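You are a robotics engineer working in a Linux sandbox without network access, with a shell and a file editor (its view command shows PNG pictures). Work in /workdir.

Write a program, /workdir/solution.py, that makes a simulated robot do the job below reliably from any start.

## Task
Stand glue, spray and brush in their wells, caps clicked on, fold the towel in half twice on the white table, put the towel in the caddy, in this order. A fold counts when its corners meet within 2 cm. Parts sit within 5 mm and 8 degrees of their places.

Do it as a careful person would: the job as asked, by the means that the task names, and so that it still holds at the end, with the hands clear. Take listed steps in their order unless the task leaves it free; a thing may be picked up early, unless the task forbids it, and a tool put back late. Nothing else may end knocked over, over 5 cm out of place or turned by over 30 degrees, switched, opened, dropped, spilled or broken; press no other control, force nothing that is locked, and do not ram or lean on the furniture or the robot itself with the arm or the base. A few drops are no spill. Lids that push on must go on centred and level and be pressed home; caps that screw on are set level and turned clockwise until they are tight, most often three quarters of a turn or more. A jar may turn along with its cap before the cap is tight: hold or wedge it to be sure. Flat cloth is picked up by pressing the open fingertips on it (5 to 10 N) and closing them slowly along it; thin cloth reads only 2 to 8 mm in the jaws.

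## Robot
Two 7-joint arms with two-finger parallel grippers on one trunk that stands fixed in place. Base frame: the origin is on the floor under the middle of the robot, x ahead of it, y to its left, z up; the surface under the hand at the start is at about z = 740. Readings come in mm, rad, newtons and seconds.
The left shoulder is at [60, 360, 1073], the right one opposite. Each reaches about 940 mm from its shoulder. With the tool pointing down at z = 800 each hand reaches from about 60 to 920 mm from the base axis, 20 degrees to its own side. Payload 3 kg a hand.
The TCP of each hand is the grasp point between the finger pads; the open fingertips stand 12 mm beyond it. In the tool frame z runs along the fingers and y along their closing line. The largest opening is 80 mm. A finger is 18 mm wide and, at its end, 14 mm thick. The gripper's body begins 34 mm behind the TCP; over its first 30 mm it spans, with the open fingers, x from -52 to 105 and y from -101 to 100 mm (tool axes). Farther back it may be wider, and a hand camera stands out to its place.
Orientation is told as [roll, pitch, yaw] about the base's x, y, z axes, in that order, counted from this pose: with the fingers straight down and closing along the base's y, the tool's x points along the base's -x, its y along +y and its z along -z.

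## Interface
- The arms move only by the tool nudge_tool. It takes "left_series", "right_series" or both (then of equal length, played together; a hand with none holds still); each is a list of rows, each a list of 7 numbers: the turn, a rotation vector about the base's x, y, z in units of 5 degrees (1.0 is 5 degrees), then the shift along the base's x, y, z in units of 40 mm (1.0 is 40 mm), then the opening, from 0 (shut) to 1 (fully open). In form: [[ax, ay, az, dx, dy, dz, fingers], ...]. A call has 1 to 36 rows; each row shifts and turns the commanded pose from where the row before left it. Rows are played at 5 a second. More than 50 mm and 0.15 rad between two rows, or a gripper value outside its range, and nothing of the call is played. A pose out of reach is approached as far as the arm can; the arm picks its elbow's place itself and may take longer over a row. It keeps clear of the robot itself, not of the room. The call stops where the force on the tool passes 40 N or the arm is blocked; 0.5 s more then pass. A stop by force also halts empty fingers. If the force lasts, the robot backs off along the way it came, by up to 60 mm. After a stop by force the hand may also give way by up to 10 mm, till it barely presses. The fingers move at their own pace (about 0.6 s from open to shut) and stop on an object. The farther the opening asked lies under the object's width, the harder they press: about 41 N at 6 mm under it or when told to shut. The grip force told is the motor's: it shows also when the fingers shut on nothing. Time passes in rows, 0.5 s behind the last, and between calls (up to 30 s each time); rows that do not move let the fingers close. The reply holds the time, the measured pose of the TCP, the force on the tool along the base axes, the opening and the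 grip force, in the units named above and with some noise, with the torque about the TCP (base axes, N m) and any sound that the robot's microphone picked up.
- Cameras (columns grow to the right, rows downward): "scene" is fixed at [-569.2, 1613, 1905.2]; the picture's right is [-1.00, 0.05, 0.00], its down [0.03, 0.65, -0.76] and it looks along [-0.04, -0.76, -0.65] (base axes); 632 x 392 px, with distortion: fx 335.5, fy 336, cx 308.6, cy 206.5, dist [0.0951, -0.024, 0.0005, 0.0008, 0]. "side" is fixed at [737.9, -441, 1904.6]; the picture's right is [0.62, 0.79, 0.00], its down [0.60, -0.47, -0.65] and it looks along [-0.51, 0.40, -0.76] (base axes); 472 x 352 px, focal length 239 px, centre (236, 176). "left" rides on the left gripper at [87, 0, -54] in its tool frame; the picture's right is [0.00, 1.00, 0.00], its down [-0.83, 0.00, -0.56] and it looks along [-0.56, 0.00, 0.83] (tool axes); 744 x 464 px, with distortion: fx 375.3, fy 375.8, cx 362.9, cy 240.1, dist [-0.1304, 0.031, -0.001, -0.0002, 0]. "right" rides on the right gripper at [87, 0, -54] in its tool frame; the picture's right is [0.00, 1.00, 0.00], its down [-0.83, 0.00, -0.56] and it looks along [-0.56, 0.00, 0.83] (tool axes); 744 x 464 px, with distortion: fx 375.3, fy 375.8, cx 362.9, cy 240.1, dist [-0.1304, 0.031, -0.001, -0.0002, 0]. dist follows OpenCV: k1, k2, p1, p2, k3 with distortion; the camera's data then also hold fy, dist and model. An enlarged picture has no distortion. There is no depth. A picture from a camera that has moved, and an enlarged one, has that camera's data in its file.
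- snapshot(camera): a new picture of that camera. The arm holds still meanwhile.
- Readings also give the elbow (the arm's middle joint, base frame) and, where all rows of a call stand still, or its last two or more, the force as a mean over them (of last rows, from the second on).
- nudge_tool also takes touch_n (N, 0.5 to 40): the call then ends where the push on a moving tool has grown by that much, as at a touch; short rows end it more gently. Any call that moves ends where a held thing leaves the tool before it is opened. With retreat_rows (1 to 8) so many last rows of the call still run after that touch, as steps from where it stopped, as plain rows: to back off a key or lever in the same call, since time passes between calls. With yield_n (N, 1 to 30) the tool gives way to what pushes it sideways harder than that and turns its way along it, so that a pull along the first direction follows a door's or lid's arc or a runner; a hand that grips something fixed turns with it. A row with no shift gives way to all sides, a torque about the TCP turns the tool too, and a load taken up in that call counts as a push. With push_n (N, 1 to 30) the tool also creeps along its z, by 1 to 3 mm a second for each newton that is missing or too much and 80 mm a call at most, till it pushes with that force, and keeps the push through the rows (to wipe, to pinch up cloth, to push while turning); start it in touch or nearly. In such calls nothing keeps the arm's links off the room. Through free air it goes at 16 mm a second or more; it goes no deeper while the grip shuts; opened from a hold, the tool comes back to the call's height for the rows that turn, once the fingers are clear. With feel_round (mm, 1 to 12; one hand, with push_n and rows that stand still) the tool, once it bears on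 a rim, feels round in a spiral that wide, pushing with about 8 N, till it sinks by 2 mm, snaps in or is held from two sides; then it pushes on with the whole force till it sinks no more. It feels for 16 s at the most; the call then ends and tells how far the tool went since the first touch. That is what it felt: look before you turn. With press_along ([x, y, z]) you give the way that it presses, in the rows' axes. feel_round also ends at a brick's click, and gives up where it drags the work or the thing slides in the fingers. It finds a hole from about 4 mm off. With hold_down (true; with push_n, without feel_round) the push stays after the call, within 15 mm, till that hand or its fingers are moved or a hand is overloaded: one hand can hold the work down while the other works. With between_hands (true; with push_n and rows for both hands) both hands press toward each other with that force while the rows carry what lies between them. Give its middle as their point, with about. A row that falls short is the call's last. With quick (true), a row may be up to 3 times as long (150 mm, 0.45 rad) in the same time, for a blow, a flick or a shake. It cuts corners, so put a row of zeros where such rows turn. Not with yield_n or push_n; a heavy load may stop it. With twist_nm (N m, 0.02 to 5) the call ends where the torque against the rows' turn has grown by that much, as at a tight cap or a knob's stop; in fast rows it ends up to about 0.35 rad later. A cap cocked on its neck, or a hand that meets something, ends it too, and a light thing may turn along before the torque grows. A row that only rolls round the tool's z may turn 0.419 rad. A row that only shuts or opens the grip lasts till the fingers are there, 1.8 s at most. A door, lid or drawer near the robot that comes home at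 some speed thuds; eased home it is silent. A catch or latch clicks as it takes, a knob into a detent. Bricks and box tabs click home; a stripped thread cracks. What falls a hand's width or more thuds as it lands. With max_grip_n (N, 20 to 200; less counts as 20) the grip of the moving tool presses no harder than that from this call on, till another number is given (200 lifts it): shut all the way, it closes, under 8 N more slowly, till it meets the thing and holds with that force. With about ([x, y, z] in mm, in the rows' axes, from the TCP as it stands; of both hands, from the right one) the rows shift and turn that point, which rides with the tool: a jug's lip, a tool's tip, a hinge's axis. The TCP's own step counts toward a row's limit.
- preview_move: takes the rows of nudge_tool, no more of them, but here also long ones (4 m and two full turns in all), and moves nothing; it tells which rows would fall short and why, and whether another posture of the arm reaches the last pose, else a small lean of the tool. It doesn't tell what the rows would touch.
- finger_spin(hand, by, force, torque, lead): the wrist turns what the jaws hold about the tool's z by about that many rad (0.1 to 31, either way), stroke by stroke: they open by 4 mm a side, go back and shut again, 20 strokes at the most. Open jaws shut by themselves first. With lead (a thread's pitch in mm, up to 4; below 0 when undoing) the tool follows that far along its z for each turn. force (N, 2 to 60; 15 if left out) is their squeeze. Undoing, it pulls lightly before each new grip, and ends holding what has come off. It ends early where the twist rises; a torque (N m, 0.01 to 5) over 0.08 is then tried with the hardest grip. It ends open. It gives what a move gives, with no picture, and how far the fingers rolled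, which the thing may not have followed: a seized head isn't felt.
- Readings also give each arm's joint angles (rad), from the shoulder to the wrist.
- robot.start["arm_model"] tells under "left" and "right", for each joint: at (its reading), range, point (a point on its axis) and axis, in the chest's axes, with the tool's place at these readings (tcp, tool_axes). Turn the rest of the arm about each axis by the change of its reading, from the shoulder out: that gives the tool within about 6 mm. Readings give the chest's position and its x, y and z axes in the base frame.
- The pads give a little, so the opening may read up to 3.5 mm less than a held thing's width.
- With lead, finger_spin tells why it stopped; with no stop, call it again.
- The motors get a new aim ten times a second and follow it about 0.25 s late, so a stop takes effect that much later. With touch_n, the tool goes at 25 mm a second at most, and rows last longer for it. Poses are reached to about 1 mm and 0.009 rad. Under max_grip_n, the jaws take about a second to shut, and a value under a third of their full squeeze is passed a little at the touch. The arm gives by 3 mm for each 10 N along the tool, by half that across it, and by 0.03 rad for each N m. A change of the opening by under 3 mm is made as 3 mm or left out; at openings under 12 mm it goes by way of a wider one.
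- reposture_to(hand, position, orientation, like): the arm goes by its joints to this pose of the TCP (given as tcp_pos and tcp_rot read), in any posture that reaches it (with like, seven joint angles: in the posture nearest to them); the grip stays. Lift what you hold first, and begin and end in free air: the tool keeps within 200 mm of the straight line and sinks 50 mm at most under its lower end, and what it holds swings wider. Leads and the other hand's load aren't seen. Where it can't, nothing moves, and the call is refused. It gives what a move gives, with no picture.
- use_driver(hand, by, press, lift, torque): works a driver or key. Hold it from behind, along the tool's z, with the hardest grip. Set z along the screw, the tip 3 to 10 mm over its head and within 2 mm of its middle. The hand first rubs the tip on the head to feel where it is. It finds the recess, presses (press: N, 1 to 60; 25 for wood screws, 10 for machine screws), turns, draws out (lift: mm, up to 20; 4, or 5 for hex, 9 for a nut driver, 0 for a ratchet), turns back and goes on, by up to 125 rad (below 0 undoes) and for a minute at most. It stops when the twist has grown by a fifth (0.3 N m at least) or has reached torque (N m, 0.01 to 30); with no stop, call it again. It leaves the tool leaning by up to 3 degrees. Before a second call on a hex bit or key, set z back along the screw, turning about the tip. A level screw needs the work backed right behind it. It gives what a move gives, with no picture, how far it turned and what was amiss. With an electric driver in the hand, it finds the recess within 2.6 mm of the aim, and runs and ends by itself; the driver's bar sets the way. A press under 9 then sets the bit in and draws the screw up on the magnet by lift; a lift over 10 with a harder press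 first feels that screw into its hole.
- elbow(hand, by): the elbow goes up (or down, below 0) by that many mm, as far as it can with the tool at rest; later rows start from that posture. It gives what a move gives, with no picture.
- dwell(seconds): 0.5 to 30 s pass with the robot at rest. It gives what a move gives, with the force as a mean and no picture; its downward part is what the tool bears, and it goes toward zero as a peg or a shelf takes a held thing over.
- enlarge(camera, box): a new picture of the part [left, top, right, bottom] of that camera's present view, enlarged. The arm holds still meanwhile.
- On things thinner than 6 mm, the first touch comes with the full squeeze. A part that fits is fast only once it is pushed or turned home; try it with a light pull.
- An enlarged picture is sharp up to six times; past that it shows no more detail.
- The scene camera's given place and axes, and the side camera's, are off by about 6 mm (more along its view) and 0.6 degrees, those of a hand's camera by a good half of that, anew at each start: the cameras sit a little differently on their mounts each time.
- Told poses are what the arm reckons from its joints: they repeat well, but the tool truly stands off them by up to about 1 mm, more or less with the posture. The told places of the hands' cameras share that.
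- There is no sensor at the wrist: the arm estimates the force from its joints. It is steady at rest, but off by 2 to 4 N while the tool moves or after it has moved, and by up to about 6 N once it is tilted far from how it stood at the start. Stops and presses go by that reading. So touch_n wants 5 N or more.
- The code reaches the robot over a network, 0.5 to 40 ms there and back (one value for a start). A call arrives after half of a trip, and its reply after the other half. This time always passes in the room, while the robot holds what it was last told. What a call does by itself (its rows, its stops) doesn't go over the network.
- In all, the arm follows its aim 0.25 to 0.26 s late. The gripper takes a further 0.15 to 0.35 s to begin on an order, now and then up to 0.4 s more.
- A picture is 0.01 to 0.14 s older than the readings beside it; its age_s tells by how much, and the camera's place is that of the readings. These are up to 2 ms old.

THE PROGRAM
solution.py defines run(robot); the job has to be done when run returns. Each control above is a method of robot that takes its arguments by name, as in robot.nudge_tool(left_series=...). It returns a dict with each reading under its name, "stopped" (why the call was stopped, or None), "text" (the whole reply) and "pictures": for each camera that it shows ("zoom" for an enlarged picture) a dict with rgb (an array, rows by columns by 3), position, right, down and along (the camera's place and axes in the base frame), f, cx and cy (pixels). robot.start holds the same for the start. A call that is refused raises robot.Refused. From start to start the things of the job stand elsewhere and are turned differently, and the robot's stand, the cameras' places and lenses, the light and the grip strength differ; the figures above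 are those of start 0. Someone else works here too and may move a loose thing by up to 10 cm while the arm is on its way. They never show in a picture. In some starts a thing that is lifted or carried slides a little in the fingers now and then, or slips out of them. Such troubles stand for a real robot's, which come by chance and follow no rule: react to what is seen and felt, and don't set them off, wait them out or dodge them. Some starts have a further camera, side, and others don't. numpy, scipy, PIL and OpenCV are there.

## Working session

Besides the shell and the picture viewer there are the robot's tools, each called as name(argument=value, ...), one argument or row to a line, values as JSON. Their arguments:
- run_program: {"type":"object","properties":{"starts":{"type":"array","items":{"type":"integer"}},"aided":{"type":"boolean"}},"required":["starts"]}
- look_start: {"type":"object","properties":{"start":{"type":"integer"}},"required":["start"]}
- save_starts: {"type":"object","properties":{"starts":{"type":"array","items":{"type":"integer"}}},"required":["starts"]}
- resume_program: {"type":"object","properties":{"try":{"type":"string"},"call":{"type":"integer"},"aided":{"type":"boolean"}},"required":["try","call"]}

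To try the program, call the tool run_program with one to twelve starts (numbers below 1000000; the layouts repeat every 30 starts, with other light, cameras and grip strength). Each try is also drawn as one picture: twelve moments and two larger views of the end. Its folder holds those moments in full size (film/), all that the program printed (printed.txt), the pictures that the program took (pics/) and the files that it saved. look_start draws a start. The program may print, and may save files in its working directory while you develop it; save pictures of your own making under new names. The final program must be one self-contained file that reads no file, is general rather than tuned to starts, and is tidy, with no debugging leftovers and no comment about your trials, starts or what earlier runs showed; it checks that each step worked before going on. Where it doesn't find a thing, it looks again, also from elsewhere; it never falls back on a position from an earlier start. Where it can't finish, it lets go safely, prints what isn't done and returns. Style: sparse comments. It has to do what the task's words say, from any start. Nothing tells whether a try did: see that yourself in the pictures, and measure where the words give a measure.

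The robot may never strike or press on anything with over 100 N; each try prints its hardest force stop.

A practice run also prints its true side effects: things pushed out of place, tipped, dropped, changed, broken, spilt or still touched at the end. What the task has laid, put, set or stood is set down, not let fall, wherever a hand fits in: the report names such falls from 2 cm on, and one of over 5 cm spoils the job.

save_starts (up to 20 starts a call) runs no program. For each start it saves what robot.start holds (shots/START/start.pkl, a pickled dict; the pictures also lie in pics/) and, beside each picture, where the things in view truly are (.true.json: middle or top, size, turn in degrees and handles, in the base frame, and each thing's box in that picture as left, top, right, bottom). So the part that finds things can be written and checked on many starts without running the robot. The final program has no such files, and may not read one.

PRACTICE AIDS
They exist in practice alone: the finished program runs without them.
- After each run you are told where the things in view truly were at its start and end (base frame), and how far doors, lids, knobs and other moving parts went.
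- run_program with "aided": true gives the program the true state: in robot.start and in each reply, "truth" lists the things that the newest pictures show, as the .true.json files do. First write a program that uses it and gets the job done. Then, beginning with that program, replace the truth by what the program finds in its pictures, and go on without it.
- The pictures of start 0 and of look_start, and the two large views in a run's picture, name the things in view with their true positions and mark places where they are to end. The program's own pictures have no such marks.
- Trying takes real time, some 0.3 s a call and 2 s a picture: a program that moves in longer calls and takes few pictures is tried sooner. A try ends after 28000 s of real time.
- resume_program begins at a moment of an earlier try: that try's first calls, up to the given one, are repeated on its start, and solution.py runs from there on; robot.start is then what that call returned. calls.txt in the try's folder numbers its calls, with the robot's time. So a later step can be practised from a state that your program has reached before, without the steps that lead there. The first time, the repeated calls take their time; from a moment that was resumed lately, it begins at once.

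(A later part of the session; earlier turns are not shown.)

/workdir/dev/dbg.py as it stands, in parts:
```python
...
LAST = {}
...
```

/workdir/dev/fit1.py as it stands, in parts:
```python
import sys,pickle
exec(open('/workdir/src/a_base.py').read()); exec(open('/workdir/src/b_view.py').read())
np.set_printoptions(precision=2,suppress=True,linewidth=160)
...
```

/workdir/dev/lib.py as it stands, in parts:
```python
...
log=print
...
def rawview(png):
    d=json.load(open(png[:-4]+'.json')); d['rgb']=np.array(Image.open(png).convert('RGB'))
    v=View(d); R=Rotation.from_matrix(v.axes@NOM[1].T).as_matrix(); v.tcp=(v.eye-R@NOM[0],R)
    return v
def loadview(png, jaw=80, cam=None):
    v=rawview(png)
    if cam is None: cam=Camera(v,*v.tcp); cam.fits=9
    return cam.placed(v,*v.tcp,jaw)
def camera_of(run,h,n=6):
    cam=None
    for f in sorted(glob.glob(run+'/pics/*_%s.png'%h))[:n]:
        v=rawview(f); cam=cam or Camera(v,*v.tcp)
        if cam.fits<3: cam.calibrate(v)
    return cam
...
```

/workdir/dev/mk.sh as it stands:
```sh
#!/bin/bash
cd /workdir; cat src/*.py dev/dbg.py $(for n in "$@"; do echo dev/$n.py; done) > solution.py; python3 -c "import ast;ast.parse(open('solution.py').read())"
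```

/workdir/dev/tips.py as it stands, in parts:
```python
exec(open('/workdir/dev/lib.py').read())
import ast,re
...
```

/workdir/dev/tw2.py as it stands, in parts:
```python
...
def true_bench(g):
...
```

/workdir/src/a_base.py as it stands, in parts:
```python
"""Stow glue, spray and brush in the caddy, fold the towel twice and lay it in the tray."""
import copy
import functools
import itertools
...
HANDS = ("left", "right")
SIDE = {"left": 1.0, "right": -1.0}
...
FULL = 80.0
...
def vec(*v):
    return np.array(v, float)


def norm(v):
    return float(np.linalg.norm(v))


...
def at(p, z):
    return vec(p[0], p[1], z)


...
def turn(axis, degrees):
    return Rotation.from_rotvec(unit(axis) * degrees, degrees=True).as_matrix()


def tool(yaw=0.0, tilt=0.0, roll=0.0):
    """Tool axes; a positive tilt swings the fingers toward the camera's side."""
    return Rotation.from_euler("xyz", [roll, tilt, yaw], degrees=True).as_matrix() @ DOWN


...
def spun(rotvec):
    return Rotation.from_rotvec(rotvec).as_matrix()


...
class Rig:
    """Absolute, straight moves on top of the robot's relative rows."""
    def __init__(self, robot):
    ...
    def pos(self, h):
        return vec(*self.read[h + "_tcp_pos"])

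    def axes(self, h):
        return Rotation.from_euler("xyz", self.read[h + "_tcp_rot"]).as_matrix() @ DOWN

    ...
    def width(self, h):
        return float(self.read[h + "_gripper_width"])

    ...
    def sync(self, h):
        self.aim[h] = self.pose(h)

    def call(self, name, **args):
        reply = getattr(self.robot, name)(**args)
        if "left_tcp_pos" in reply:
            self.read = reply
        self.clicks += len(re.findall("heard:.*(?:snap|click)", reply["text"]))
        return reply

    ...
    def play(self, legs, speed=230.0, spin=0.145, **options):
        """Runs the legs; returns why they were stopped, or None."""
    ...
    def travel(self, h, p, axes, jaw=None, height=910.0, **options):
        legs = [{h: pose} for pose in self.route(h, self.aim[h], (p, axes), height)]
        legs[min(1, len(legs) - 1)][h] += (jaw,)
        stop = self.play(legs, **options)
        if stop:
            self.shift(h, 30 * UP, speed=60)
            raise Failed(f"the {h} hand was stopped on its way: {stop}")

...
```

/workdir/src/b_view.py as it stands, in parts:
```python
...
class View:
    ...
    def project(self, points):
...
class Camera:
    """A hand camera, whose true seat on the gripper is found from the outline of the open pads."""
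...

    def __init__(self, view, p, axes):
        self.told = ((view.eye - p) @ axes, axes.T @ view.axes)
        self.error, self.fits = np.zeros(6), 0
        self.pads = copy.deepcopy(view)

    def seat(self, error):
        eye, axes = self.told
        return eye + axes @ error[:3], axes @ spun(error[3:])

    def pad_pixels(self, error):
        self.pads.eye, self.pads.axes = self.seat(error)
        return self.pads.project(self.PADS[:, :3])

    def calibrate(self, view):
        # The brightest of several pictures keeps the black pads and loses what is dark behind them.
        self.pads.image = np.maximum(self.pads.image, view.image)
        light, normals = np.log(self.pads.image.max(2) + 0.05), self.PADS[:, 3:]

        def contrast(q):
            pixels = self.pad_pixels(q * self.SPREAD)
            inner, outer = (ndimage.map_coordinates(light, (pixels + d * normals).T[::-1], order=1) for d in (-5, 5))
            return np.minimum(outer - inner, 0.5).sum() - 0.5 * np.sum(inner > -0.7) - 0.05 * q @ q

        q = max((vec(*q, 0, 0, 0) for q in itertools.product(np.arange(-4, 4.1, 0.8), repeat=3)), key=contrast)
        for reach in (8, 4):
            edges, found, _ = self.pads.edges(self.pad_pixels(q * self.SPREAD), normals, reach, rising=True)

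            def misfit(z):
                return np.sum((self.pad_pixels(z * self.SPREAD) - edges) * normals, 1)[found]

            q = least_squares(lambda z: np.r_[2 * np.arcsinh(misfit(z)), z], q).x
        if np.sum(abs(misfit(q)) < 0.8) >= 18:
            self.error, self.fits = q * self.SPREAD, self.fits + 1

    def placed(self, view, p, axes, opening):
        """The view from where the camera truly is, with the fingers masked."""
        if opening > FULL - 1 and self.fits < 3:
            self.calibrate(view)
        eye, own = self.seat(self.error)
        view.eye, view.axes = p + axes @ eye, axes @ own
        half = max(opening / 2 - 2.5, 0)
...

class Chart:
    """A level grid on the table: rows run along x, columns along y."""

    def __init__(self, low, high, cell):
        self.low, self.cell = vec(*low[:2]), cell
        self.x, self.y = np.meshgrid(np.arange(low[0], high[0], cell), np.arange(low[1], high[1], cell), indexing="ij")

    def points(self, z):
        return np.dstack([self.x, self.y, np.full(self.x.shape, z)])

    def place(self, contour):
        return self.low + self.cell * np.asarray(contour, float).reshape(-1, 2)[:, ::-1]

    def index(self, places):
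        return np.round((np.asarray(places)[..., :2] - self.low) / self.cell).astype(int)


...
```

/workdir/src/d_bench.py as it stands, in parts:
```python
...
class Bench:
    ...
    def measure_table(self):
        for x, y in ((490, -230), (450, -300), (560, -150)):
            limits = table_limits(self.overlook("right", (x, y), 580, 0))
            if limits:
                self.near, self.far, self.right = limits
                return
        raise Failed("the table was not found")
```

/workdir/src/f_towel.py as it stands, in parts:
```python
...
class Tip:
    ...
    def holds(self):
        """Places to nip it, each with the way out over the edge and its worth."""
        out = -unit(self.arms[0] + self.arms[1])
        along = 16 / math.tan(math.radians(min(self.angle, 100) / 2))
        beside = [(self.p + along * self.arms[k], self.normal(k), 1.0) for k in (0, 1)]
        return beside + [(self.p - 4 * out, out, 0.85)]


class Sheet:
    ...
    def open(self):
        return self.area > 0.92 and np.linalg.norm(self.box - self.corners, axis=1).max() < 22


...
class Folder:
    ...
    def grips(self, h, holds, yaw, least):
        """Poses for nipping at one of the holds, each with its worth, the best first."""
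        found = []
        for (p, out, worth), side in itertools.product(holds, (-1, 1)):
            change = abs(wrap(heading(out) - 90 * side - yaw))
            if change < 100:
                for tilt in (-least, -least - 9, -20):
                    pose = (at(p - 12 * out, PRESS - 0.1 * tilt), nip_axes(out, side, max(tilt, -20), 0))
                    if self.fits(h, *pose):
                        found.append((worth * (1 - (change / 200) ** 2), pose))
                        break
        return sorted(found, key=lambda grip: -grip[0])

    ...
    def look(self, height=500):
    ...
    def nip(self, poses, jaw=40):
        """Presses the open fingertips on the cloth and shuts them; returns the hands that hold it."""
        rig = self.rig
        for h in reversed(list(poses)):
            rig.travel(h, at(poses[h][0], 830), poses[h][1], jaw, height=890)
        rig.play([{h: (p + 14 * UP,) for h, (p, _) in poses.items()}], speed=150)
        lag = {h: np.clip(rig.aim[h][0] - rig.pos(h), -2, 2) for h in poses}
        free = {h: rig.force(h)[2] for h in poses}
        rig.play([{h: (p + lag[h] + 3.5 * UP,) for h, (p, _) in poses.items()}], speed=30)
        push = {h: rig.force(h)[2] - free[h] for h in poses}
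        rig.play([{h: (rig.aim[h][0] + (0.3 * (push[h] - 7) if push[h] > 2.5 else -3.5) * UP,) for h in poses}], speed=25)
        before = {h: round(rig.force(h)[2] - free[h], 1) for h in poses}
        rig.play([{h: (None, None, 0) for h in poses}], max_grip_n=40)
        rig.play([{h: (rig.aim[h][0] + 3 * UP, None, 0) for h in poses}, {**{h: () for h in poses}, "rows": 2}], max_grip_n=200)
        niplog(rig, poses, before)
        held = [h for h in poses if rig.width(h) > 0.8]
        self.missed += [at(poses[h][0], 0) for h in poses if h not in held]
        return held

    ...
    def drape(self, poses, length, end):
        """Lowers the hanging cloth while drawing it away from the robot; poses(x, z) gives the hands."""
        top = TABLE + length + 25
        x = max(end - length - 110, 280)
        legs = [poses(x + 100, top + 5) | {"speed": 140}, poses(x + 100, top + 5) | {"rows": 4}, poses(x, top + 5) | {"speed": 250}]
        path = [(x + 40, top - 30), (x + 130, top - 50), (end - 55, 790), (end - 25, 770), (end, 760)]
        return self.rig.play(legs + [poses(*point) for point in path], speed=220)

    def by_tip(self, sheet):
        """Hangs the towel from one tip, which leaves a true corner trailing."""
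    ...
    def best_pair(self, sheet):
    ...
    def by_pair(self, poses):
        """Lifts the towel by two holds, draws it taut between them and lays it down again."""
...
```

View /workdir/view/a.png

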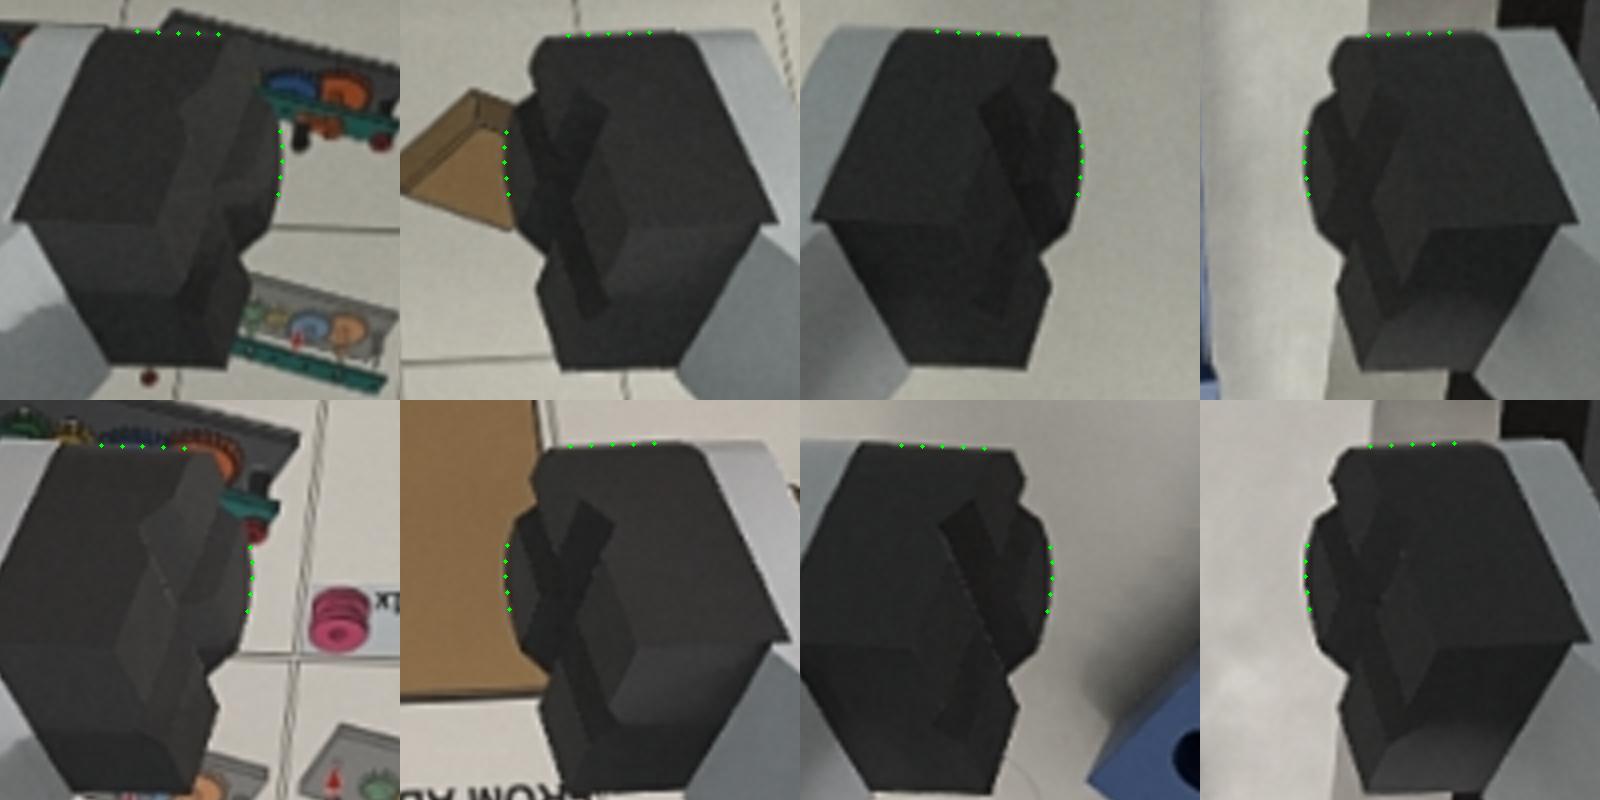

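```bash
cd /workdir; cat > /tmp/a.py <<'E'
exec(open('/workdir/dev/lib.py').read())
for f in sorted(glob.glob('runs/033_start3/pics/*right.png'))[:6]:
    v=rawview(f); self=Camera(v,*v.tcp)
    light, normals = np.log(self.pads.image.max(2) + 0.05), self.PADS[:, 3:]
    def contrast(q):
        pixels = self.pad_pixels(q * self.SPREAD)
        inner, outer = (ndimage.map_coordinates(light, (pixels + d * normals).T[::-1], order=1) for d in (-5, 5))
        return np.minimum(outer - inner, 0.5).sum() - 0.5 * np.sum(inner > -0.7) - 0.05 * q @ q
    q = max((vec(*q, 0, 0, 0) for q in itertools.product(np.arange(-4, 4.1, 0.8), repeat=3)), key=contrast)
    print(f,q,contrast(q))
    for reach in (8, 4):
        edges, found, _ = self.pads.edges(self.pad_pixels(q * self.SPREAD), normals, reach, rising=True)
        def misfit(z): return np.sum((self.pad_pixels(z * self.SPREAD) - edges) * normals, 1)[found]
        print('  ',misfit(q).round(1))
        r=least_squares(lambda z: np.r_[2 * np.arcsinh(misfit(z)), z], q); q=r.x
        print('  ',q,r.nfev,misfit(q).round(1))
E
python3 /tmp/a.py
```

```text
runs/033_start3/pics/000_right.png [-0.  -0.8 -1.6  0.   0.   0. ] 9.51931079864502
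   [-2.8 -4.2 -5.2 -6.  -0.8  0.2  0.2  0.   0.  -0.2  3.2 -3.5  3.2  3.   3.  -1.   3.2  3.   2.8  3. ]
   [-0.02 -0.23 -1.    0.01 -0.89 -2.93] 18 [ 0.7 -0.7 -1.7 -2.4  2.9  0.5  0.4  0.1  0.1 -0.2  0.3 -6.5  0.2 -0.1 -0.1 -4.   0.3  0.1 -0.1  0.2]
   [ 0.  -1.2 -2.8  1.5  2.8  0.2  0.2  0.  -0.2 -0.5  0.8  0.5  0.2 -0.2 -0.5 -0.2  0.2  0.2  0.   0. ]
   [ 0.   -0.27 -0.97 -0.04 -0.64 -2.05] 17 [-0.8 -2.1 -3.6  0.6  1.9  0.4  0.4  0.2 -0.  -0.3  0.6  0.3  0.1 -0.4 -0.6 -0.3  0.2  0.2 -0.1 -0.1]
runs/033_start3/pics/003_right.png [-0.  -0.  -0.8  0.   0.   0. ] 9.944493835449219
   [ 2.8  2.2  2.2  2.   1.8  2.8  2.8  2.5  2.2  2.2 -0.5 -0.5 -1.  -1.  -1.2  0.  -0.5 -0.8 -1.5 -1.2]
   [-0.01 -0.4  -0.95 -0.05 -0.07 -0.25] 8 [ 0.5  0.   0.  -0.2 -0.4  0.3  0.3  0.  -0.2 -0.2  0.3  0.3 -0.2 -0.2 -0.4  0.8  0.3  0.  -0.7 -0.4]
   [ 0.5  0.2  0.  -0.2 -0.2  0.2  0.2  0.  -0.2 -0.2  0.   0.2  0.   0.  -0.2  0.   0.2  0.  -0.2  0. ]
   [-0.01 -0.39 -0.95  0.01 -0.06 -0.19] 5 [ 0.4  0.2 -0.1 -0.3 -0.3  0.3  0.3  0.  -0.2 -0.2 -0.   0.2 -0.  -0.  -0.3 -0.   0.2 -0.  -0.3 -0. ]
runs/033_start3/pics/006_right.png [-0. -0. -0.  0.  0.  0.] 10.0
   [-1.  -1.2 -1.5 -1.8 -1.8 -0.8 -0.8 -1.  -1.  -1.  -4.8 -4.8 -4.5 -4.5 -4.2 -5.  -4.8 -4.8 -4.8 -4.2]
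   [-0.  0. -0. -0. -0. -0.] 2 [-1.  -1.2 -1.5 -1.7 -1.8 -0.8 -0.8 -1.  -1.  -1.  -4.8 -4.7 -4.5 -4.5 -4.2 -5.  -4.8 -4.7 -4.8 -4.2]
   [-1.  -1.2 -1.5 -1.8 -1.8 -0.8 -0.8 -1.  -1.  -1. ]
   [-0.  0. -0. -0. -0. -0.] 5 [-1.  -1.2 -1.5 -1.8 -1.8 -0.8 -0.8 -1.  -1.  -1. ]
runs/033_start3/pics/022_right.png [-0. -0. -0.  0.  0.  0.] 10.0
   [-1.  -1.2 -1.5 -1.8 -1.8 -0.8 -0.8 -1.  -1.  -1.  -4.8 -4.8 -4.5 -4.5 -4.2 -5.2 -4.8 -5.  -4.8 -4.5]
   [-0.  0. -0. -0. -0. -0.] 2 [-1.  -1.2 -1.5 -1.7 -1.7 -0.7 -0.7 -1.  -1.  -1.  -4.7 -4.8 -4.5 -4.5 -4.2 -5.2 -4.8 -5.  -4.8 -4.5]
   [-1.  -1.2 -1.5 -1.8 -1.8 -0.8 -0.8 -1.  -1.  -1. ]
   [-0.  0. -0. -0. -0. -0.] 5 [-1.  -1.2 -1.5 -1.8 -1.8 -0.8 -0.8 -1.  -1.  -1. ]
runs/033_start3/pics/039_right.png [-0.  -0.  -0.8  0.   0.   0. ] 9.968
   [ 2.8  2.5  2.2  2.   2.   3.2  3.   3.   3.   3.2 -0.5 -0.2 -0.8 -1.  -1.2  2.5  4.   5.  -1.5 -1.5]
   [-0.24 -0.24 -0.58 -0.05 -0.28 -0.71] 18 [ 0.4  0.2 -0.1 -0.3 -0.3  0.2 -0.1 -0.1 -0.1  0.2  0.3  0.5 -0.  -0.3 -0.5 -0.3  1.2  2.2 -4.3 -4.3]
   [ 0.5  0.2  0.  -0.2 -0.2 -0.2 -0.2 -0.2  0.   0.2  0.   0.2  0.2  0.   0.   0.5  2.  -3.8]
   [-0.28 -0.19 -0.5  -0.01 -0.23 -0.57] 9 [ 0.4  0.2 -0.1 -0.3 -0.3 -0.1 -0.1 -0.1  0.1  0.4 -0.1  0.1  0.1 -0.1 -0.1 -0.2  1.3 -4.4]
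runs/033_start3/pics/063_right.png [-0.  -0.  -0.8  0.   0.   0. ] 9.968
   [ 2.8  2.2  2.2  2.   1.8  2.8  2.8  2.8  2.8  2.5 -1.  -1.2 -1.5 -1.8 -2.  -0.8 -1.2 -1.5 -2.  -2. ]
   [-0.   -0.48 -1.09 -0.05 -0.12 -0.41] 8 [ 0.5  0.   0.  -0.2 -0.4  0.1  0.1  0.1  0.1 -0.2  0.5  0.2 -0.  -0.3 -0.5  0.7  0.2  0.  -0.5 -0.5]
   [ 0.5  0.2  0.2 -0.2 -0.2  0.2  0.2  0.   0.   0.   0.   0.2  0.   0.  -0.5  0.   0.2  0.  -0.5 -0.2]
   [ 0.   -0.5  -1.1  -0.   -0.11 -0.38] 5 [ 0.4  0.1  0.1 -0.4 -0.4  0.2  0.2 -0.1 -0.1 -0.1  0.   0.3  0.   0.  -0.5  0.1  0.3  0.1 -0.4 -0.2]
```

```bash
cd /workdir; python3 - <<'E'
p='src/b_view.py'; s=open(p).read()
i=s.index('    def __init__(self, view, p, axes):'); j=s.index('class Chart')
s=s[:i]+'''    def __init__(self, view, p, axes):
        self.told, self.errors = ((view.eye - p) @ axes, axes.T @ view.axes), []

    def seat(self, view, error, p=np.zeros(3), axes=np.eye(3)):
        eye, own = self.told
        view.eye, view.axes = p + axes @ (eye + own @ error[:3]), axes @ own @ spun(error[3:])
        return view

    def calibrate(self, view):
        light, normals = np.log(view.image.max(2) + 0.05), self.PADS[:, 3:]

        def pads(q):
            return self.seat(view, q * self.SPREAD).project(self.PADS[:, :3])

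        def contrast(q):
            inner, outer = (ndimage.map_coordinates(light, (pads(q) + d * normals).T[::-1], order=1) for d in (-5, 5))
            return np.minimum(outer - inner, 0.5).sum() - 0.5 * np.sum(inner > -0.7) - 0.05 * q @ q

        q = max((0.8 * vec(*q, 0, 0, 0) for q in itertools.product(range(-5, 6), repeat=3)), key=contrast)
        for reach in (8, 4):
            edges, found, _ = view.edges(pads(q), normals, reach, rising=True)

            def misfit(z):
                return np.sum((pads(z) - edges) * normals, 1)[found]

            q = least_squares(lambda z: np.r_[2 * np.arcsinh(misfit(z)), z], q).x
        if np.sum(abs(misfit(q)) < 0.8) >= 18:
            self.errors.append(q * self.SPREAD)

    def placed(self, view, p, axes, opening):
        """The view from where the camera truly is, with the fingers masked."""
        if opening > FULL - 1 and len(self.errors) < 3:
            self.calibrate(view)
        self.seat(view, np.median(self.errors or [np.zeros(6)], axis=0), p, axes)
        half = max(opening / 2 - 2.5, 0)
        (left, v), (right, _) = view.project(p + np.array([[11, -half, 13], [11, half, 13]]) @ axes.T).astype(int)
        view.open[max(v - 4, 0):, :left + 1] = view.open[max(v - 4, 0):, right:] = False
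        return view


'''+s[j:]
open(p,'w').write(s)
p='src/a_base.py'; s=open(p).read()
s=s.replace("import copy\n","")
open(p,'w').write(s)
p='dev/lib.py'; s=open(p).read()
s=s.replace("cam.fits=9","cam.errors=[np.zeros(6)]*3").replace("if cam.fits<3","if len(cam.errors)<3")
open(p,'w').write(s)
E
cat > /tmp/a.py <<'E'
exec(open('/workdir/dev/lib.py').read())
for run in sorted(glob.glob('runs/033_*'))+['runs/034_start9']:
    fs=sorted(glob.glob(run+'/pics/*right.png'))[:8]
    single=[]
    for f in fs:
        v=rawview(f); c=Camera(v,*v.tcp); c.calibrate(v); single.append(c.errors[0][:3].round(1).tolist() if c.errors else None)
    print(run,single)
E
time python3 /tmp/a.py
```

```text
runs/033_start0 [[-3.9, 1.2, -6.3], [-3.9, 1.2, -6.3], [-3.9, 1.1, -6.3], [-4.0, 1.0, -6.8], [-3.9, 1.2, -6.4], [-3.9, 1.2, -6.3], [-4.0, 1.0, -6.7], [-3.9, 1.2, -6.3]]
runs/033_start1 [[1.8, -0.5, 1.9], [1.8, -0.5, 1.9], [1.8, -0.5, 2.0], [1.8, -0.5, 2.0], [1.8, -0.6, 1.7], [1.8, -0.6, 1.8], [1.8, -0.7, 1.3], [1.8, -0.7, 1.5]]
runs/033_start13 [None, [1.3, 1.3, 4.0], [1.3, 1.4, 4.1], [1.3, 1.3, 4.0], [1.3, 1.3, 4.0], [1.3, 1.3, 4.0], [1.3, 1.1, 3.3], [1.3, 1.1, 3.2]]
runs/033_start17 [[1.7, 2.2, -5.1], [1.7, 2.2, -5.2], [1.8, 2.2, -5.0], [1.8, 2.0, -5.4], [1.8, 2.0, -5.2], [1.8, 2.1, -5.1], [1.8, 1.9, -5.5], [1.8, 2.0, -5.3]]
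runs/033_start2 [None, [1.1, -0.8, -0.7], [1.1, -0.8, -0.6], [1.1, -0.9, -1.1], [1.1, -0.9, -1.0], [1.1, -0.8, -0.9], [1.1, -0.8, -0.6], [1.1, -0.8, -0.8]]
runs/033_start3 [None, [-0.0, -0.9, -4.0], [0.0, -0.9, -3.9], [0.0, -0.9, -4.0], None, [0.0, -1.1, -4.6], [0.0, -0.9, -4.0], [0.0, -0.9, -3.9]]
runs/033_start4 [[-1.2, -0.3, 2.4], [-1.2, -0.2, 2.3], [-1.2, -0.2, 2.5], None, [-1.2, -0.4, 2.5], [-1.2, -0.4, 2.4], [-1.2, -0.5, 2.0], [-1.2, -0.4, 1.8]]
runs/033_start5 [[-2.7, -2.5, -2.6], [-2.7, -2.5, -2.5], [-2.7, -2.5, -2.5], [-2.7, -2.5, -2.4], [-2.7, -2.7, -3.0], [-2.7, -2.6, -2.7], [-2.7, -2.5, -2.4], [-2.7, -2.6, -2.8]]
runs/033_start8 [[0.4, 2.0, -1.8], [0.4, 1.5, -1.7], [0.4, 1.5, -1.7], [0.3, 1.5, -1.8], [0.4, 1.5, -1.6], [0.3, 1.3, -2.2], [0.3, 1.4, -1.9], [0.3, 1.3, -2.3]]
runs/033_start9 [[-0.7, -4.6, 1.3], [-0.7, -4.7, 1.2], [-0.7, -4.7, 1.3], [-0.6, -4.9, 0.8], [-0.6, -4.7, 1.4], [-0.6, -4.8, 1.0], [-0.6, -4.7, 1.0], [-0.6, -4.6, 1.3]]
runs/034_start9 [[-0.6, -4.6, 1.4], [-0.6, -4.6, 1.3], None, None, None, [-0.6, -4.6, 1.4], [-0.7, -4.8, 0.9], [-0.6, -4.6, 1.3]]
real	0m22.872s
user	0m22.623s
sys	0m0.174s
```

```bash
cd /workdir; python3 - <<'E'
p='src/f_towel.py'; s=open(p).read()
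s=s.replace("along = 16 / math.tan","along = 18 / math.tan").replace("max(tilt, -20), 0))","max(tilt, -20), 1))").replace("(push[h] - 7)","(push[h] - 8)")
s=s.replace("(end - 55, 790), (end - 25, 770), (end, 760)]","(end - 55, X['z'] + 30), (end - 25, X['z'] + 10), (end, X['z'])]")
open(p,'w').write(s)
E
cat > dev/e27.py <<'E'
VAR = [dict(z=760, jaw=30), dict(z=770, jaw=44), dict(z=782, jaw=44), dict(z=760, jaw=30, fwd=40, dz=0), dict(z=772, jaw=30, fwd=40, dz=-13), dict(z=768, jaw=30, roll=22, fwd=25, dz=5)]
def tc(g):
    g.call('snapshot', camera='scene'); return np.array(LAST['towel']['own_corners'])
def release(f):
    g = f.rig; v = X['v']
    if v.get('roll'): g.play([{h: (None, turn((0, 1, 0), v['roll']) @ g.aim[h][1]) for h in HANDS}])
    P = {h: g.pos(h) for h in HANDS}; c0 = tc(g); K = {h: np.linalg.norm(c0 - P[h], axis=1).argmin() for h in HANDS}; W = {h: g.width(h) for h in HANDS}
    g.play([{h: (None, None, v['jaw']) for h in HANDS}]); c1 = tc(g)
    legs = [{h: (g.aim[h][0] + (v['fwd'], 0, v['dz']),) for h in HANDS}] if 'fwd' in v else []
    g.play(legs + [{h: (at(g.aim[h][0] + (v.get('fwd', 0), 0, 0), 810),) for h in HANDS}], speed=80); c2 = tc(g)
    for h in HANDS:
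        if norm(c0[K[h]] - P[h]) < 35: log('REL', VAR.index(v), h, W[h], [((c[K[h]] - at(P[h], 740)) * (1, SIDE[h], 1)).round().tolist() for c in (c0, c1, c2)])
def run(robot):
    g = Rig(robot); b = true_bench(g); rng = np.random.default_rng(int(abs(g.pos('left')[0]) * 10))
    g.travel('left', vec(430, 280, 1000), tool(-90), FULL, height=930)
    b.measure_table(); f = Folder(b); k = rng.integers(6)
    for n in range(11):
        X['v'] = VAR[(k + n) % 6]; X['z'] = X['v']['z']
        try:
            sheet = f.look(); poses = f.best_pair(sheet)
            f.by_pair(poses) if poses else f.by_tip(sheet)
        except Failed as e: log('FAILED', e)
    f.look()
E
bash dev/mk.sh tw2 e27
```

```text
(no output)
```

run_program(
  starts=[0,1,2,4,5,9,13,19],
  aided=true,
)

```text
start 0: the program crashed; ended at 6 s after 4 calls; force stops 0; side effects: none; picture: runs/036_start0/film.png
truly, at the start (base frame, mm): glue stick middle [535.0, 191.0, 786.0], turned 7.0 degrees; bed spray middle [413.0, 177.0, 792.0], turned 7.0 degrees; nozzle brush middle [487.0, 67.0, 752.0], turned 97.0 degrees; glue cap middle [421.0, 117.0, 757.0], turned 7.0 degrees; spray cap middle [542.0, 132.0, 760.0], turned 7.0 degrees; towel middle [480.0, -156.0, 765.0], its own corners [[434.0, -187.0, 760.0], [498.0, -250.0, 758.0], [407.0, -207.0, 741.0], [508.0, -67.0, 741.0]], 18% lying open; white table top [646.0, -183.0, 740.0], turned -90.0 degrees; caddy top [480.0, 129.0, 744.0], turned 7.0 degrees; caddy middle [476.0, 159.0, 756.0], turned 7.0 degrees; box leaflet middle [935.0, 157.0, 873.0], turned -90.0 degrees; fan carrier middle [636.0, 639.0, 764.0], turned 0.0 degrees
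truly, at the end (base frame, mm): glue stick middle [535.0, 191.0, 786.0], turned 7.0 degrees; bed spray middle [413.0, 177.0, 792.0], turned 7.0 degrees; nozzle brush middle [487.0, 67.0, 752.0], turned 97.0 degrees; glue cap middle [421.0, 117.0, 757.0], turned 7.0 degrees; spray cap middle [542.0, 132.0, 760.0], turned 7.0 degrees; towel middle [480.0, -156.0, 765.0], its own corners [[434.0, -187.0, 760.0], [498.0, -250.0, 758.0], [407.0, -207.0, 741.0], [508.0, -67.0, 741.0]], 18% lying open; white table top [646.0, -183.0, 740.0], turned -90.0 degrees; caddy top [480.0, 129.0, 744.0], turned 7.0 degrees; caddy middle [476.0, 159.0, 756.0], turned 7.0 degrees
Traceback (most recent call last):
  File "solution.py", line 1167, in run
    X['v'] = VAR[(k + n) % 6]; X['z'] = X['v']['z']
    ^
NameError: name 'X' is not defined

start 1: the program crashed; ended at 6 s after 4 calls; force stops 0; side effects: none; picture: runs/036_start1/film.png
truly, at the start (base frame, mm): glue stick middle [380.0, 237.0, 786.0], turned 127.0 degrees; bed spray middle [453.0, 139.0, 792.0], turned 127.0 degrees; nozzle brush middle [512.0, 257.0, 752.0], turned -143.0 degrees; glue cap middle [501.0, 175.0, 757.0], turned 127.0 degrees; spray cap middle [428.0, 273.0, 760.0], turned 127.0 degrees; towel middle [453.0, -236.0, 766.0], its own corners [[401.0, -241.0, 749.0], [463.0, -329.0, 748.0], [393.0, -293.0, 767.0], [478.0, -121.0, 741.0]], 20% lying open; white table top [646.0, -233.0, 740.0], turned -90.0 degrees; caddy top [461.0, 220.0, 744.0], turned 127.0 degrees; fan carrier middle [636.0, 589.0, 764.0], turned 0.0 degrees; caddy middle [437.0, 202.0, 756.0], turned 127.0 degrees
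truly, at the end (base frame, mm): glue stick middle [380.0, 237.0, 786.0], turned 127.0 degrees; bed spray middle [453.0, 139.0, 792.0], turned 127.0 degrees; nozzle brush middle [512.0, 257.0, 752.0], turned -143.0 degrees; glue cap middle [501.0, 175.0, 757.0], turned 127.0 degrees; spray cap middle [428.0, 273.0, 760.0], turned 127.0 degrees; towel middle [453.0, -236.0, 766.0], its own corners [[401.0, -241.0, 749.0], [463.0, -329.0, 748.0], [393.0, -293.0, 767.0], [478.0, -121.0, 741.0]], 20% lying open; white table top [646.0, -233.0, 740.0], turned -90.0 degrees; caddy top [461.0, 220.0, 744.0], turned 127.0 degrees; caddy middle [437.0, 202.0, 756.0], turned 127.0 degrees; fan carrier middle [636.0, 589.0, 764.0], turned 0.0 degrees
Traceback (most recent call last):
  File "solution.py", line 1167, in run
    X['v'] = VAR[(k + n) % 6]; X['z'] = X['v']['z']
    ^
NameError: name 'X' is not defined

start 2: the program crashed; ended at 6 s after 4 calls; force stops 0; side effects: none; picture: runs/036_start2/film.png
truly, at the start (base frame, mm): glue stick middle [455.0, 82.0, 786.0], turned -133.0 degrees; bed spray middle [538.0, 171.0, 792.0], turned -133.0 degrees; nozzle brush middle [412.0, 208.0, 752.0], turned -43.0 degrees; glue cap middle [495.0, 212.0, 757.0], turned -133.0 degrees; spray cap middle [411.0, 123.0, 760.0], turned -133.0 degrees; towel middle [454.0, -276.0, 763.0], its own corners [[396.0, -277.0, 752.0], [459.0, -368.0, 749.0], [410.0, -301.0, 795.0], [470.0, -143.0, 741.0]], 25% lying open; white table top [646.0, -333.0, 740.0], turned -90.0 degrees; caddy top [457.0, 165.0, 744.0], turned -133.0 degrees; caddy middle [479.0, 144.0, 756.0], turned -133.0 degrees; fan carrier middle [636.0, 489.0, 764.0], turned 0.0 degrees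; winder leaflet middle [935.0, -443.0, 873.0], turned -90.0 degrees; box leaflet middle [935.0, 7.0, 873.0], turned -90.0 degrees
truly, at the end (base frame, mm): glue stick middle [455.0, 82.0, 786.0], turned -133.0 degrees; bed spray middle [538.0, 171.0, 792.0], turned -133.0 degrees; nozzle brush middle [412.0, 208.0, 752.0], turned -43.0 degrees; glue cap middle [495.0, 212.0, 757.0], turned -133.0 degrees; spray cap middle [411.0, 123.0, 760.0], turned -133.0 degrees; towel middle [454.0, -276.0, 763.0], its own corners [[396.0, -277.0, 752.0], [459.0, -368.0, 749.0], [410.0, -301.0, 795.0], [470.0, -143.0, 741.0]], 25% lying open; white table top [646.0, -333.0, 740.0], turned -90.0 degrees; caddy top [457.0, 165.0, 744.0], turned -133.0 degrees; caddy middle [479.0, 144.0, 756.0], turned -133.0 degrees; fan carrier middle [636.0, 489.0, 764.0], turned 0.0 degrees
Traceback (most recent call last):
  File "solution.py", line 1167, in run
    X['v'] = VAR[(k + n) % 6]; X['z'] = X['v']['z']
    ^
NameError: name 'X' is not defined

start 4: the program crashed; ended at 6 s after 4 calls; force stops 0; side effects: none; picture: runs/036_start4/film.png
truly, at the start (base frame, mm): glue stick middle [444.0, 26.0, 786.0], turned -97.0 degrees; bed spray middle [459.0, 147.0, 792.0], turned -97.0 degrees; nozzle brush middle [335.0, 102.0, 752.0], turned -7.0 degrees; spray cap middle [384.0, 33.0, 760.0], turned -97.0 degrees; towel middle [459.0, -289.0, 765.0], its own corners [[409.0, -304.0, 744.0], [484.0, -377.0, 757.0], [405.0, -321.0, 810.0], [448.0, -155.0, 741.0]], 23% lying open; white table top [646.0, -333.0, 740.0], turned -90.0 degrees; caddy top [397.0, 94.0, 744.0], turned -97.0 degrees; fan carrier middle [636.0, 489.0, 764.0], turned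 0.0 degrees; caddy middle [427.0, 90.0, 756.0], turned -97.0 degrees
truly, at the end (base frame, mm): glue stick middle [444.0, 26.0, 786.0], turned -97.0 degrees; bed spray middle [459.0, 147.0, 792.0], turned -97.0 degrees; nozzle brush middle [335.0, 102.0, 752.0], turned -7.0 degrees; glue cap middle [400.0, 154.0, 757.0], turned -97.0 degrees; spray cap middle [384.0, 33.0, 760.0], turned -97.0 degrees; towel middle [459.0, -289.0, 765.0], its own corners [[409.0, -304.0, 744.0], [484.0, -377.0, 757.0], [405.0, -321.0, 810.0], [448.0, -155.0, 741.0]], 23% lying open; white table top [646.0, -333.0, 740.0], turned -90.0 degrees; caddy top [397.0, 94.0, 744.0], turned -97.0 degrees; caddy middle [427.0, 90.0, 756.0], turned -97.0 degrees; fan carrier middle [636.0, 489.0, 764.0], turned 0.0 degrees
Traceback (most recent call last):
  File "solution.py", line 1167, in run
    X['v'] = VAR[(k + n) % 6]; X['z'] = X['v']['z']
    ^
NameError: name 'X' is not defined

start 5: the program crashed; ended at 6 s after 4 calls; force stops 0; side effects: none; picture: runs/036_start5/film.png
truly, at the start (base frame, mm): glue stick middle [456.0, 385.0, 786.0], turned 141.0 degrees; bed spray middle [551.0, 309.0, 792.0], turned 141.0 degrees; nozzle brush middle [578.0, 438.0, 752.0], turned -129.0 degrees; glue cap middle [589.0, 356.0, 757.0], turned 141.0 degrees; spray cap middle [493.0, 432.0, 760.0], turned 141.0 degrees; towel middle [531.0, -126.0, 766.0], its own corners [[486.0, -145.0, 741.0], [560.0, -223.0, 745.0], [467.0, -179.0, 744.0], [519.0, -8.0, 741.0]], 19% lying open; white table top [696.0, -183.0, 740.0], turned -90.0 degrees; caddy top [539.0, 390.0, 744.0], turned 141.0 degrees; caddy middle [520.0, 366.0, 756.0], turned 141.0 degrees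; fan carrier middle [686.0, 639.0, 764.0], turned 0.0 degrees
truly, at the end (base frame, mm): glue stick middle [456.0, 385.0, 786.0], turned 141.0 degrees; bed spray middle [551.0, 309.0, 792.0], turned 141.0 degrees; nozzle brush middle [578.0, 438.0, 752.0], turned -129.0 degrees; glue cap middle [589.0, 356.0, 757.0], turned 141.0 degrees; spray cap middle [493.0, 432.0, 760.0], turned 141.0 degrees; towel middle [531.0, -126.0, 766.0], its own corners [[486.0, -145.0, 741.0], [560.0, -223.0, 745.0], [467.0, -179.0, 744.0], [519.0, -8.0, 741.0]], 19% lying open; white table top [696.0, -183.0, 740.0], turned -90.0 degrees; caddy top [539.0, 390.0, 744.0], turned 141.0 degrees; caddy middle [520.0, 366.0, 756.0], turned 141.0 degrees
Traceback (most recent call last):
  File "solution.py", line 1167, in run
    X['v'] = VAR[(k + n) % 6]; X['z'] = X['v']['z']
    ^
NameError: name 'X' is not defined

start 9: the program crashed; ended at 6 s after 4 calls; force stops 0; side effects: none; picture: runs/036_start9/film.png
truly, at the start (base frame, mm): glue stick middle [428.0, 334.0, 786.0], turned 85.0 degrees; bed spray middle [416.0, 213.0, 792.0], turned 85.0 degrees; nozzle brush middle [539.0, 261.0, 752.0], turned 175.0 degrees; glue cap middle [476.0, 207.0, 757.0], turned 85.0 degrees; spray cap middle [488.0, 329.0, 760.0], turned 85.0 degrees; towel middle [431.0, -160.0, 764.0], its own corners [[383.0, -165.0, 742.0], [428.0, -270.0, 750.0], [426.0, -155.0, 794.0], [471.0, -30.0, 741.0]], 25% lying open; white table top [646.0, -183.0, 740.0], turned -90.0 degrees; caddy top [477.0, 267.0, 744.0], turned 85.0 degrees; caddy middle [447.0, 270.0, 756.0], turned 85.0 degrees; fan carrier middle [636.0, 639.0, 764.0], turned 0.0 degrees; winder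 leaflet middle [935.0, -293.0, 873.0], turned -90.0 degrees; box leaflet middle [935.0, 157.0, 873.0], turned -90.0 degrees
truly, at the end (base frame, mm): glue stick middle [428.0, 334.0, 786.0], turned 85.0 degrees; bed spray middle [416.0, 213.0, 792.0], turned 85.0 degrees; nozzle brush middle [539.0, 261.0, 752.0], turned 175.0 degrees; glue cap middle [476.0, 207.0, 757.0], turned 85.0 degrees; spray cap middle [488.0, 329.0, 760.0], turned 85.0 degrees; towel middle [431.0, -160.0, 764.0], its own corners [[383.0, -165.0, 742.0], [428.0, -270.0, 750.0], [426.0, -155.0, 794.0], [471.0, -30.0, 741.0]], 25% lying open; white table top [646.0, -183.0, 740.0], turned -90.0 degrees; caddy top [477.0, 267.0, 744.0], turned 85.0 degrees; caddy middle [447.0, 270.0, 756.0], turned 85.0 degrees
Traceback (most recent call last):
  File "solution.py", line 1167, in run
    X['v'] = VAR[(k + n) % 6]; X['z'] = X['v']['z']
    ^
NameError: name 'X' is not defined

start 13: the program crashed; ended at 6 s after 4 calls; force stops 0; side effects: none; picture: runs/036_start13/film.png
truly, at the start (base frame, mm): glue stick middle [467.0, 252.0, 786.0], turned -21.0 degrees; bed spray middle [353.0, 296.0, 792.0], turned -21.0 degrees; nozzle brush middle [366.0, 164.0, 752.0], turned 69.0 degrees; glue cap middle [331.0, 240.0, 757.0], turned -21.0 degrees; spray cap middle [445.0, 196.0, 760.0], turned -21.0 degrees; towel middle [480.0, -170.0, 768.0], its own corners [[430.0, -198.0, 741.0], [503.0, -256.0, 760.0], [416.0, -216.0, 782.0], [475.0, -48.0, 741.0]], 18% lying open; white table top [646.0, -134.0, 740.0], turned -90.0 degrees; caddy top [389.0, 223.0, 744.0], turned -21.0 degrees; caddy middle [400.0, 251.0, 756.0], turned -21.0 degrees
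truly, at the end (base frame, mm): glue stick middle [467.0, 252.0, 786.0], turned -21.0 degrees; bed spray middle [353.0, 296.0, 792.0], turned -21.0 degrees; nozzle brush middle [366.0, 164.0, 752.0], turned 69.0 degrees; glue cap middle [331.0, 240.0, 757.0], turned -21.0 degrees; spray cap middle [445.0, 196.0, 760.0], turned -21.0 degrees; towel middle [480.0, -170.0, 768.0], its own corners [[430.0, -198.0, 741.0], [503.0, -256.0, 760.0], [416.0, -216.0, 782.0], [475.0, -48.0, 741.0]], 18% lying open; white table top [646.0, -134.0, 740.0], turned -90.0 degrees; caddy top [389.0, 223.0, 744.0], turned -21.0 degrees; caddy middle [400.0, 251.0, 756.0], turned -21.0 degrees
Traceback (most recent call last):
  File "solution.py", line 1167, in run
    X['v'] = VAR[(k + n) % 6]; X['z'] = X['v']['z']
    ^
NameError: name 'X' is not defined

start 19: the program crashed; ended at 6 s after 4 calls; force stops 0; side effects: none; picture: runs/036_start19/film.png
truly, at the start (base frame, mm): glue stick middle [444.0, 283.0, 786.0], turned 163.0 degrees; bed spray middle [561.0, 248.0, 792.0], turned 163.0 degrees; nozzle brush middle [538.0, 378.0, 752.0], turned -107.0 degrees; glue cap middle [578.0, 305.0, 757.0], turned 163.0 degrees; spray cap middle [462.0, 340.0, 760.0], turned 163.0 degrees; towel middle [439.0, -152.0, 771.0], its own corners [[402.0, -170.0, 741.0], [477.0, -245.0, 746.0], [393.0, -159.0, 780.0], [476.0, -50.0, 741.0]], 18% lying open; white table top [646.0, -233.0, 740.0], turned -90.0 degrees; caddy top [520.0, 318.0, 744.0], turned 163.0 degrees; caddy middle [511.0, 289.0, 756.0], turned 163.0 degrees; fan carrier middle [636.0, 589.0, 764.0], turned 0.0 degrees; box leaflet middle [935.0, 107.0, 873.0], turned -90.0 degrees
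truly, at the end (base frame, mm): glue stick middle [444.0, 283.0, 786.0], turned 163.0 degrees; bed spray middle [561.0, 248.0, 792.0], turned 163.0 degrees; nozzle brush middle [538.0, 378.0, 752.0], turned -107.0 degrees; glue cap middle [578.0, 305.0, 757.0], turned 163.0 degrees; spray cap middle [462.0, 340.0, 760.0], turned 163.0 degrees; towel middle [439.0, -152.0, 771.0], its own corners [[402.0, -170.0, 741.0], [477.0, -245.0, 746.0], [393.0, -159.0, 780.0], [476.0, -50.0, 741.0]], 18% lying open; white table top [646.0, -233.0, 740.0], turned -90.0 degrees; caddy top [520.0, 318.0, 744.0], turned 163.0 degrees; caddy middle [511.0, 289.0, 756.0], turned 163.0 degrees; fan carrier middle [636.0, 589.0, 764.0], turned 0.0 degrees
Traceback (most recent call last):
  File "solution.py", line 1167, in run
    X['v'] = VAR[(k + n) % 6]; X['z'] = X['v']['z']
    ^
NameError: name 'X' is not defined
```

```bash
cd /workdir; cat runs/036_*/log.txt | grep "^REL" | sort -k2,2n -s | sed 's/\.0//g'; grep -c FAILED runs/036_*/log.txt | tr '\n' ' '; for d in runs/036_*; do echo $d $(grep SHEET $d/log.txt | awk '{print $4}'); done
```

```text
runs/036_start0/log.txt:0 runs/036_start1/log.txt:0 runs/036_start13/log.txt:0 runs/036_start19/log.txt:0 runs/036_start2/log.txt:0 runs/036_start4/log.txt:0 runs/036_start5/log.txt:0 runs/036_start9/log.txt:0 runs/036_start0
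runs/036_start1
runs/036_start13
runs/036_start19
runs/036_start2
runs/036_start4
runs/036_start5
runs/036_start9
```

```bash
cd /workdir; cat > dev/lint.py <<'E'
import symtable, builtins, sys, ast
src=open(sys.argv[1]).read(); top=symtable.symtable(src,'s','exec')
defined={s.get_name() for s in top.get_symbols() if s.is_assigned() or s.is_imported() or s.is_namespace()}|set(dir(builtins))
used=set()
def walk(t):
    for s in t.get_symbols():
        if s.is_referenced() and (s.is_global() or t is top):
            used.add(s.get_name())
            if s.get_name() not in defined: print('UNDEFINED',s.get_name(),'in',t.get_name())
    for c in t.get_children(): walk(c)
walk(top)
tree=ast.parse(src)
attrs={n.attr for n in ast.walk(tree) if isinstance(n,ast.Attribute) and isinstance(n.ctx,ast.Store)}|{n.name for n in ast.walk(tree) if isinstance(n,ast.FunctionDef)}|{t.id for c in ast.walk(tree) if isinstance(c,ast.ClassDef) for n in c.body if isinstance(n,ast.Assign) for t in ast.walk(n) if isinstance(t,ast.Name)}
for n in ast.walk(tree):
    if isinstance(n,ast.Attribute) and isinstance(n.ctx,ast.Load):
        b=n.value; name=b.id if isinstance(b,ast.Name) else b.attr if isinstance(b,ast.Attribute) else ''
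        if name in ('self','rig','bench','g','f','b','sheet','view','caddy','thing','held','tip') and n.attr not in attrs and n.attr not in ('round','mean','max','min','T','tolist','copy','astype','shape','sum','write'): print('NO ATTR',name,n.attr,n.lineno)
if len(sys.argv)>2:
    loads={n.attr for n in ast.walk(tree) if isinstance(n,ast.Attribute) and isinstance(n.ctx,ast.Load)}
    print('unused:',sorted((defined-set(dir(builtins))-used)|(attrs-loads-used-{n.id for n in ast.walk(tree) if isinstance(n,ast.Name) and isinstance(n.ctx,ast.Load)})))
E
cat > dev/mk.sh <<'E'
#!/bin/bash
cd /workdir; cat src/*.py dev/dbg.py $(for n in "$@"; do echo dev/$n.py; done) > solution.py; python3 dev/lint.py solution.py
E
bash dev/mk.sh tw2 e27; echo "X = {}" >> dev/tw2.py; echo ---; bash dev/mk.sh tw2 e27; tail -c 600 dev/tw2.py
```

```text
UNDEFINED niplog in nip
UNDEFINED X in drape
UNDEFINED bitelog in by_pair
UNDEFINED X in release
UNDEFINED X in run
---
UNDEFINED niplog in nip
UNDEFINED bitelog in by_pair
 SH['k'], SH['im'][..., ::-1])
    if note: log('ACT', note)
def true_bench(g):
    b = Bench(g)
    for t in g.robot.start['truth']: LAST[t['name'] + ('T' if 'top' in t else '')] = t
    if 'caddyT' not in LAST or 'white tableT' not in LAST: g.call('snapshot', camera='scene')
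    c = LAST['caddyT']; b.caddy = Caddy((*c['top'][:2], c['yaw']))
    for n in ('glue', 'spray'):
        t = LAST.get(TN[n])
        if t: b.loose[n] = Thing(n, at(t['centre'], 744))
    b.done = {'glue', 'spray', 'brush', 'glue cap', 'spray cap'}; b.loose = {k + '_': v for k, v in b.loose.items()}
    return b
X = {}
```

```bash
cd /workdir; cat >> dev/tw2.py <<'E'
def niplog(rig, poses, before): log('NIP', {h[0]: float(v) for h, v in before.items()}, [(rig.width(h), rig.read[h + '_grip_force']) for h in poses])
def resumed(robot):
    g = Rig(robot); g.read = g.call('dwell', seconds=0.5); g.call('snapshot', camera='scene'); robot.start['truth'] = []
    for h in HANDS: g.sync(h); g.jaw[h] = g.width(h) if g.width(h) > 12 else 0
    b = true_bench(g); t = LAST['white tableT']['top']; b.near, b.far, b.right = t[0] - 398, t[0] + 180, t[1] - 338
    return g, b
def tc(g):
    g.call('snapshot', camera='scene'); return np.array(LAST['towel']['own_corners'])
E
sed -i '/bitelog(rig)/d' src/f_towel.py; bash dev/mk.sh tw2 e27
```

```text
(no output)
```

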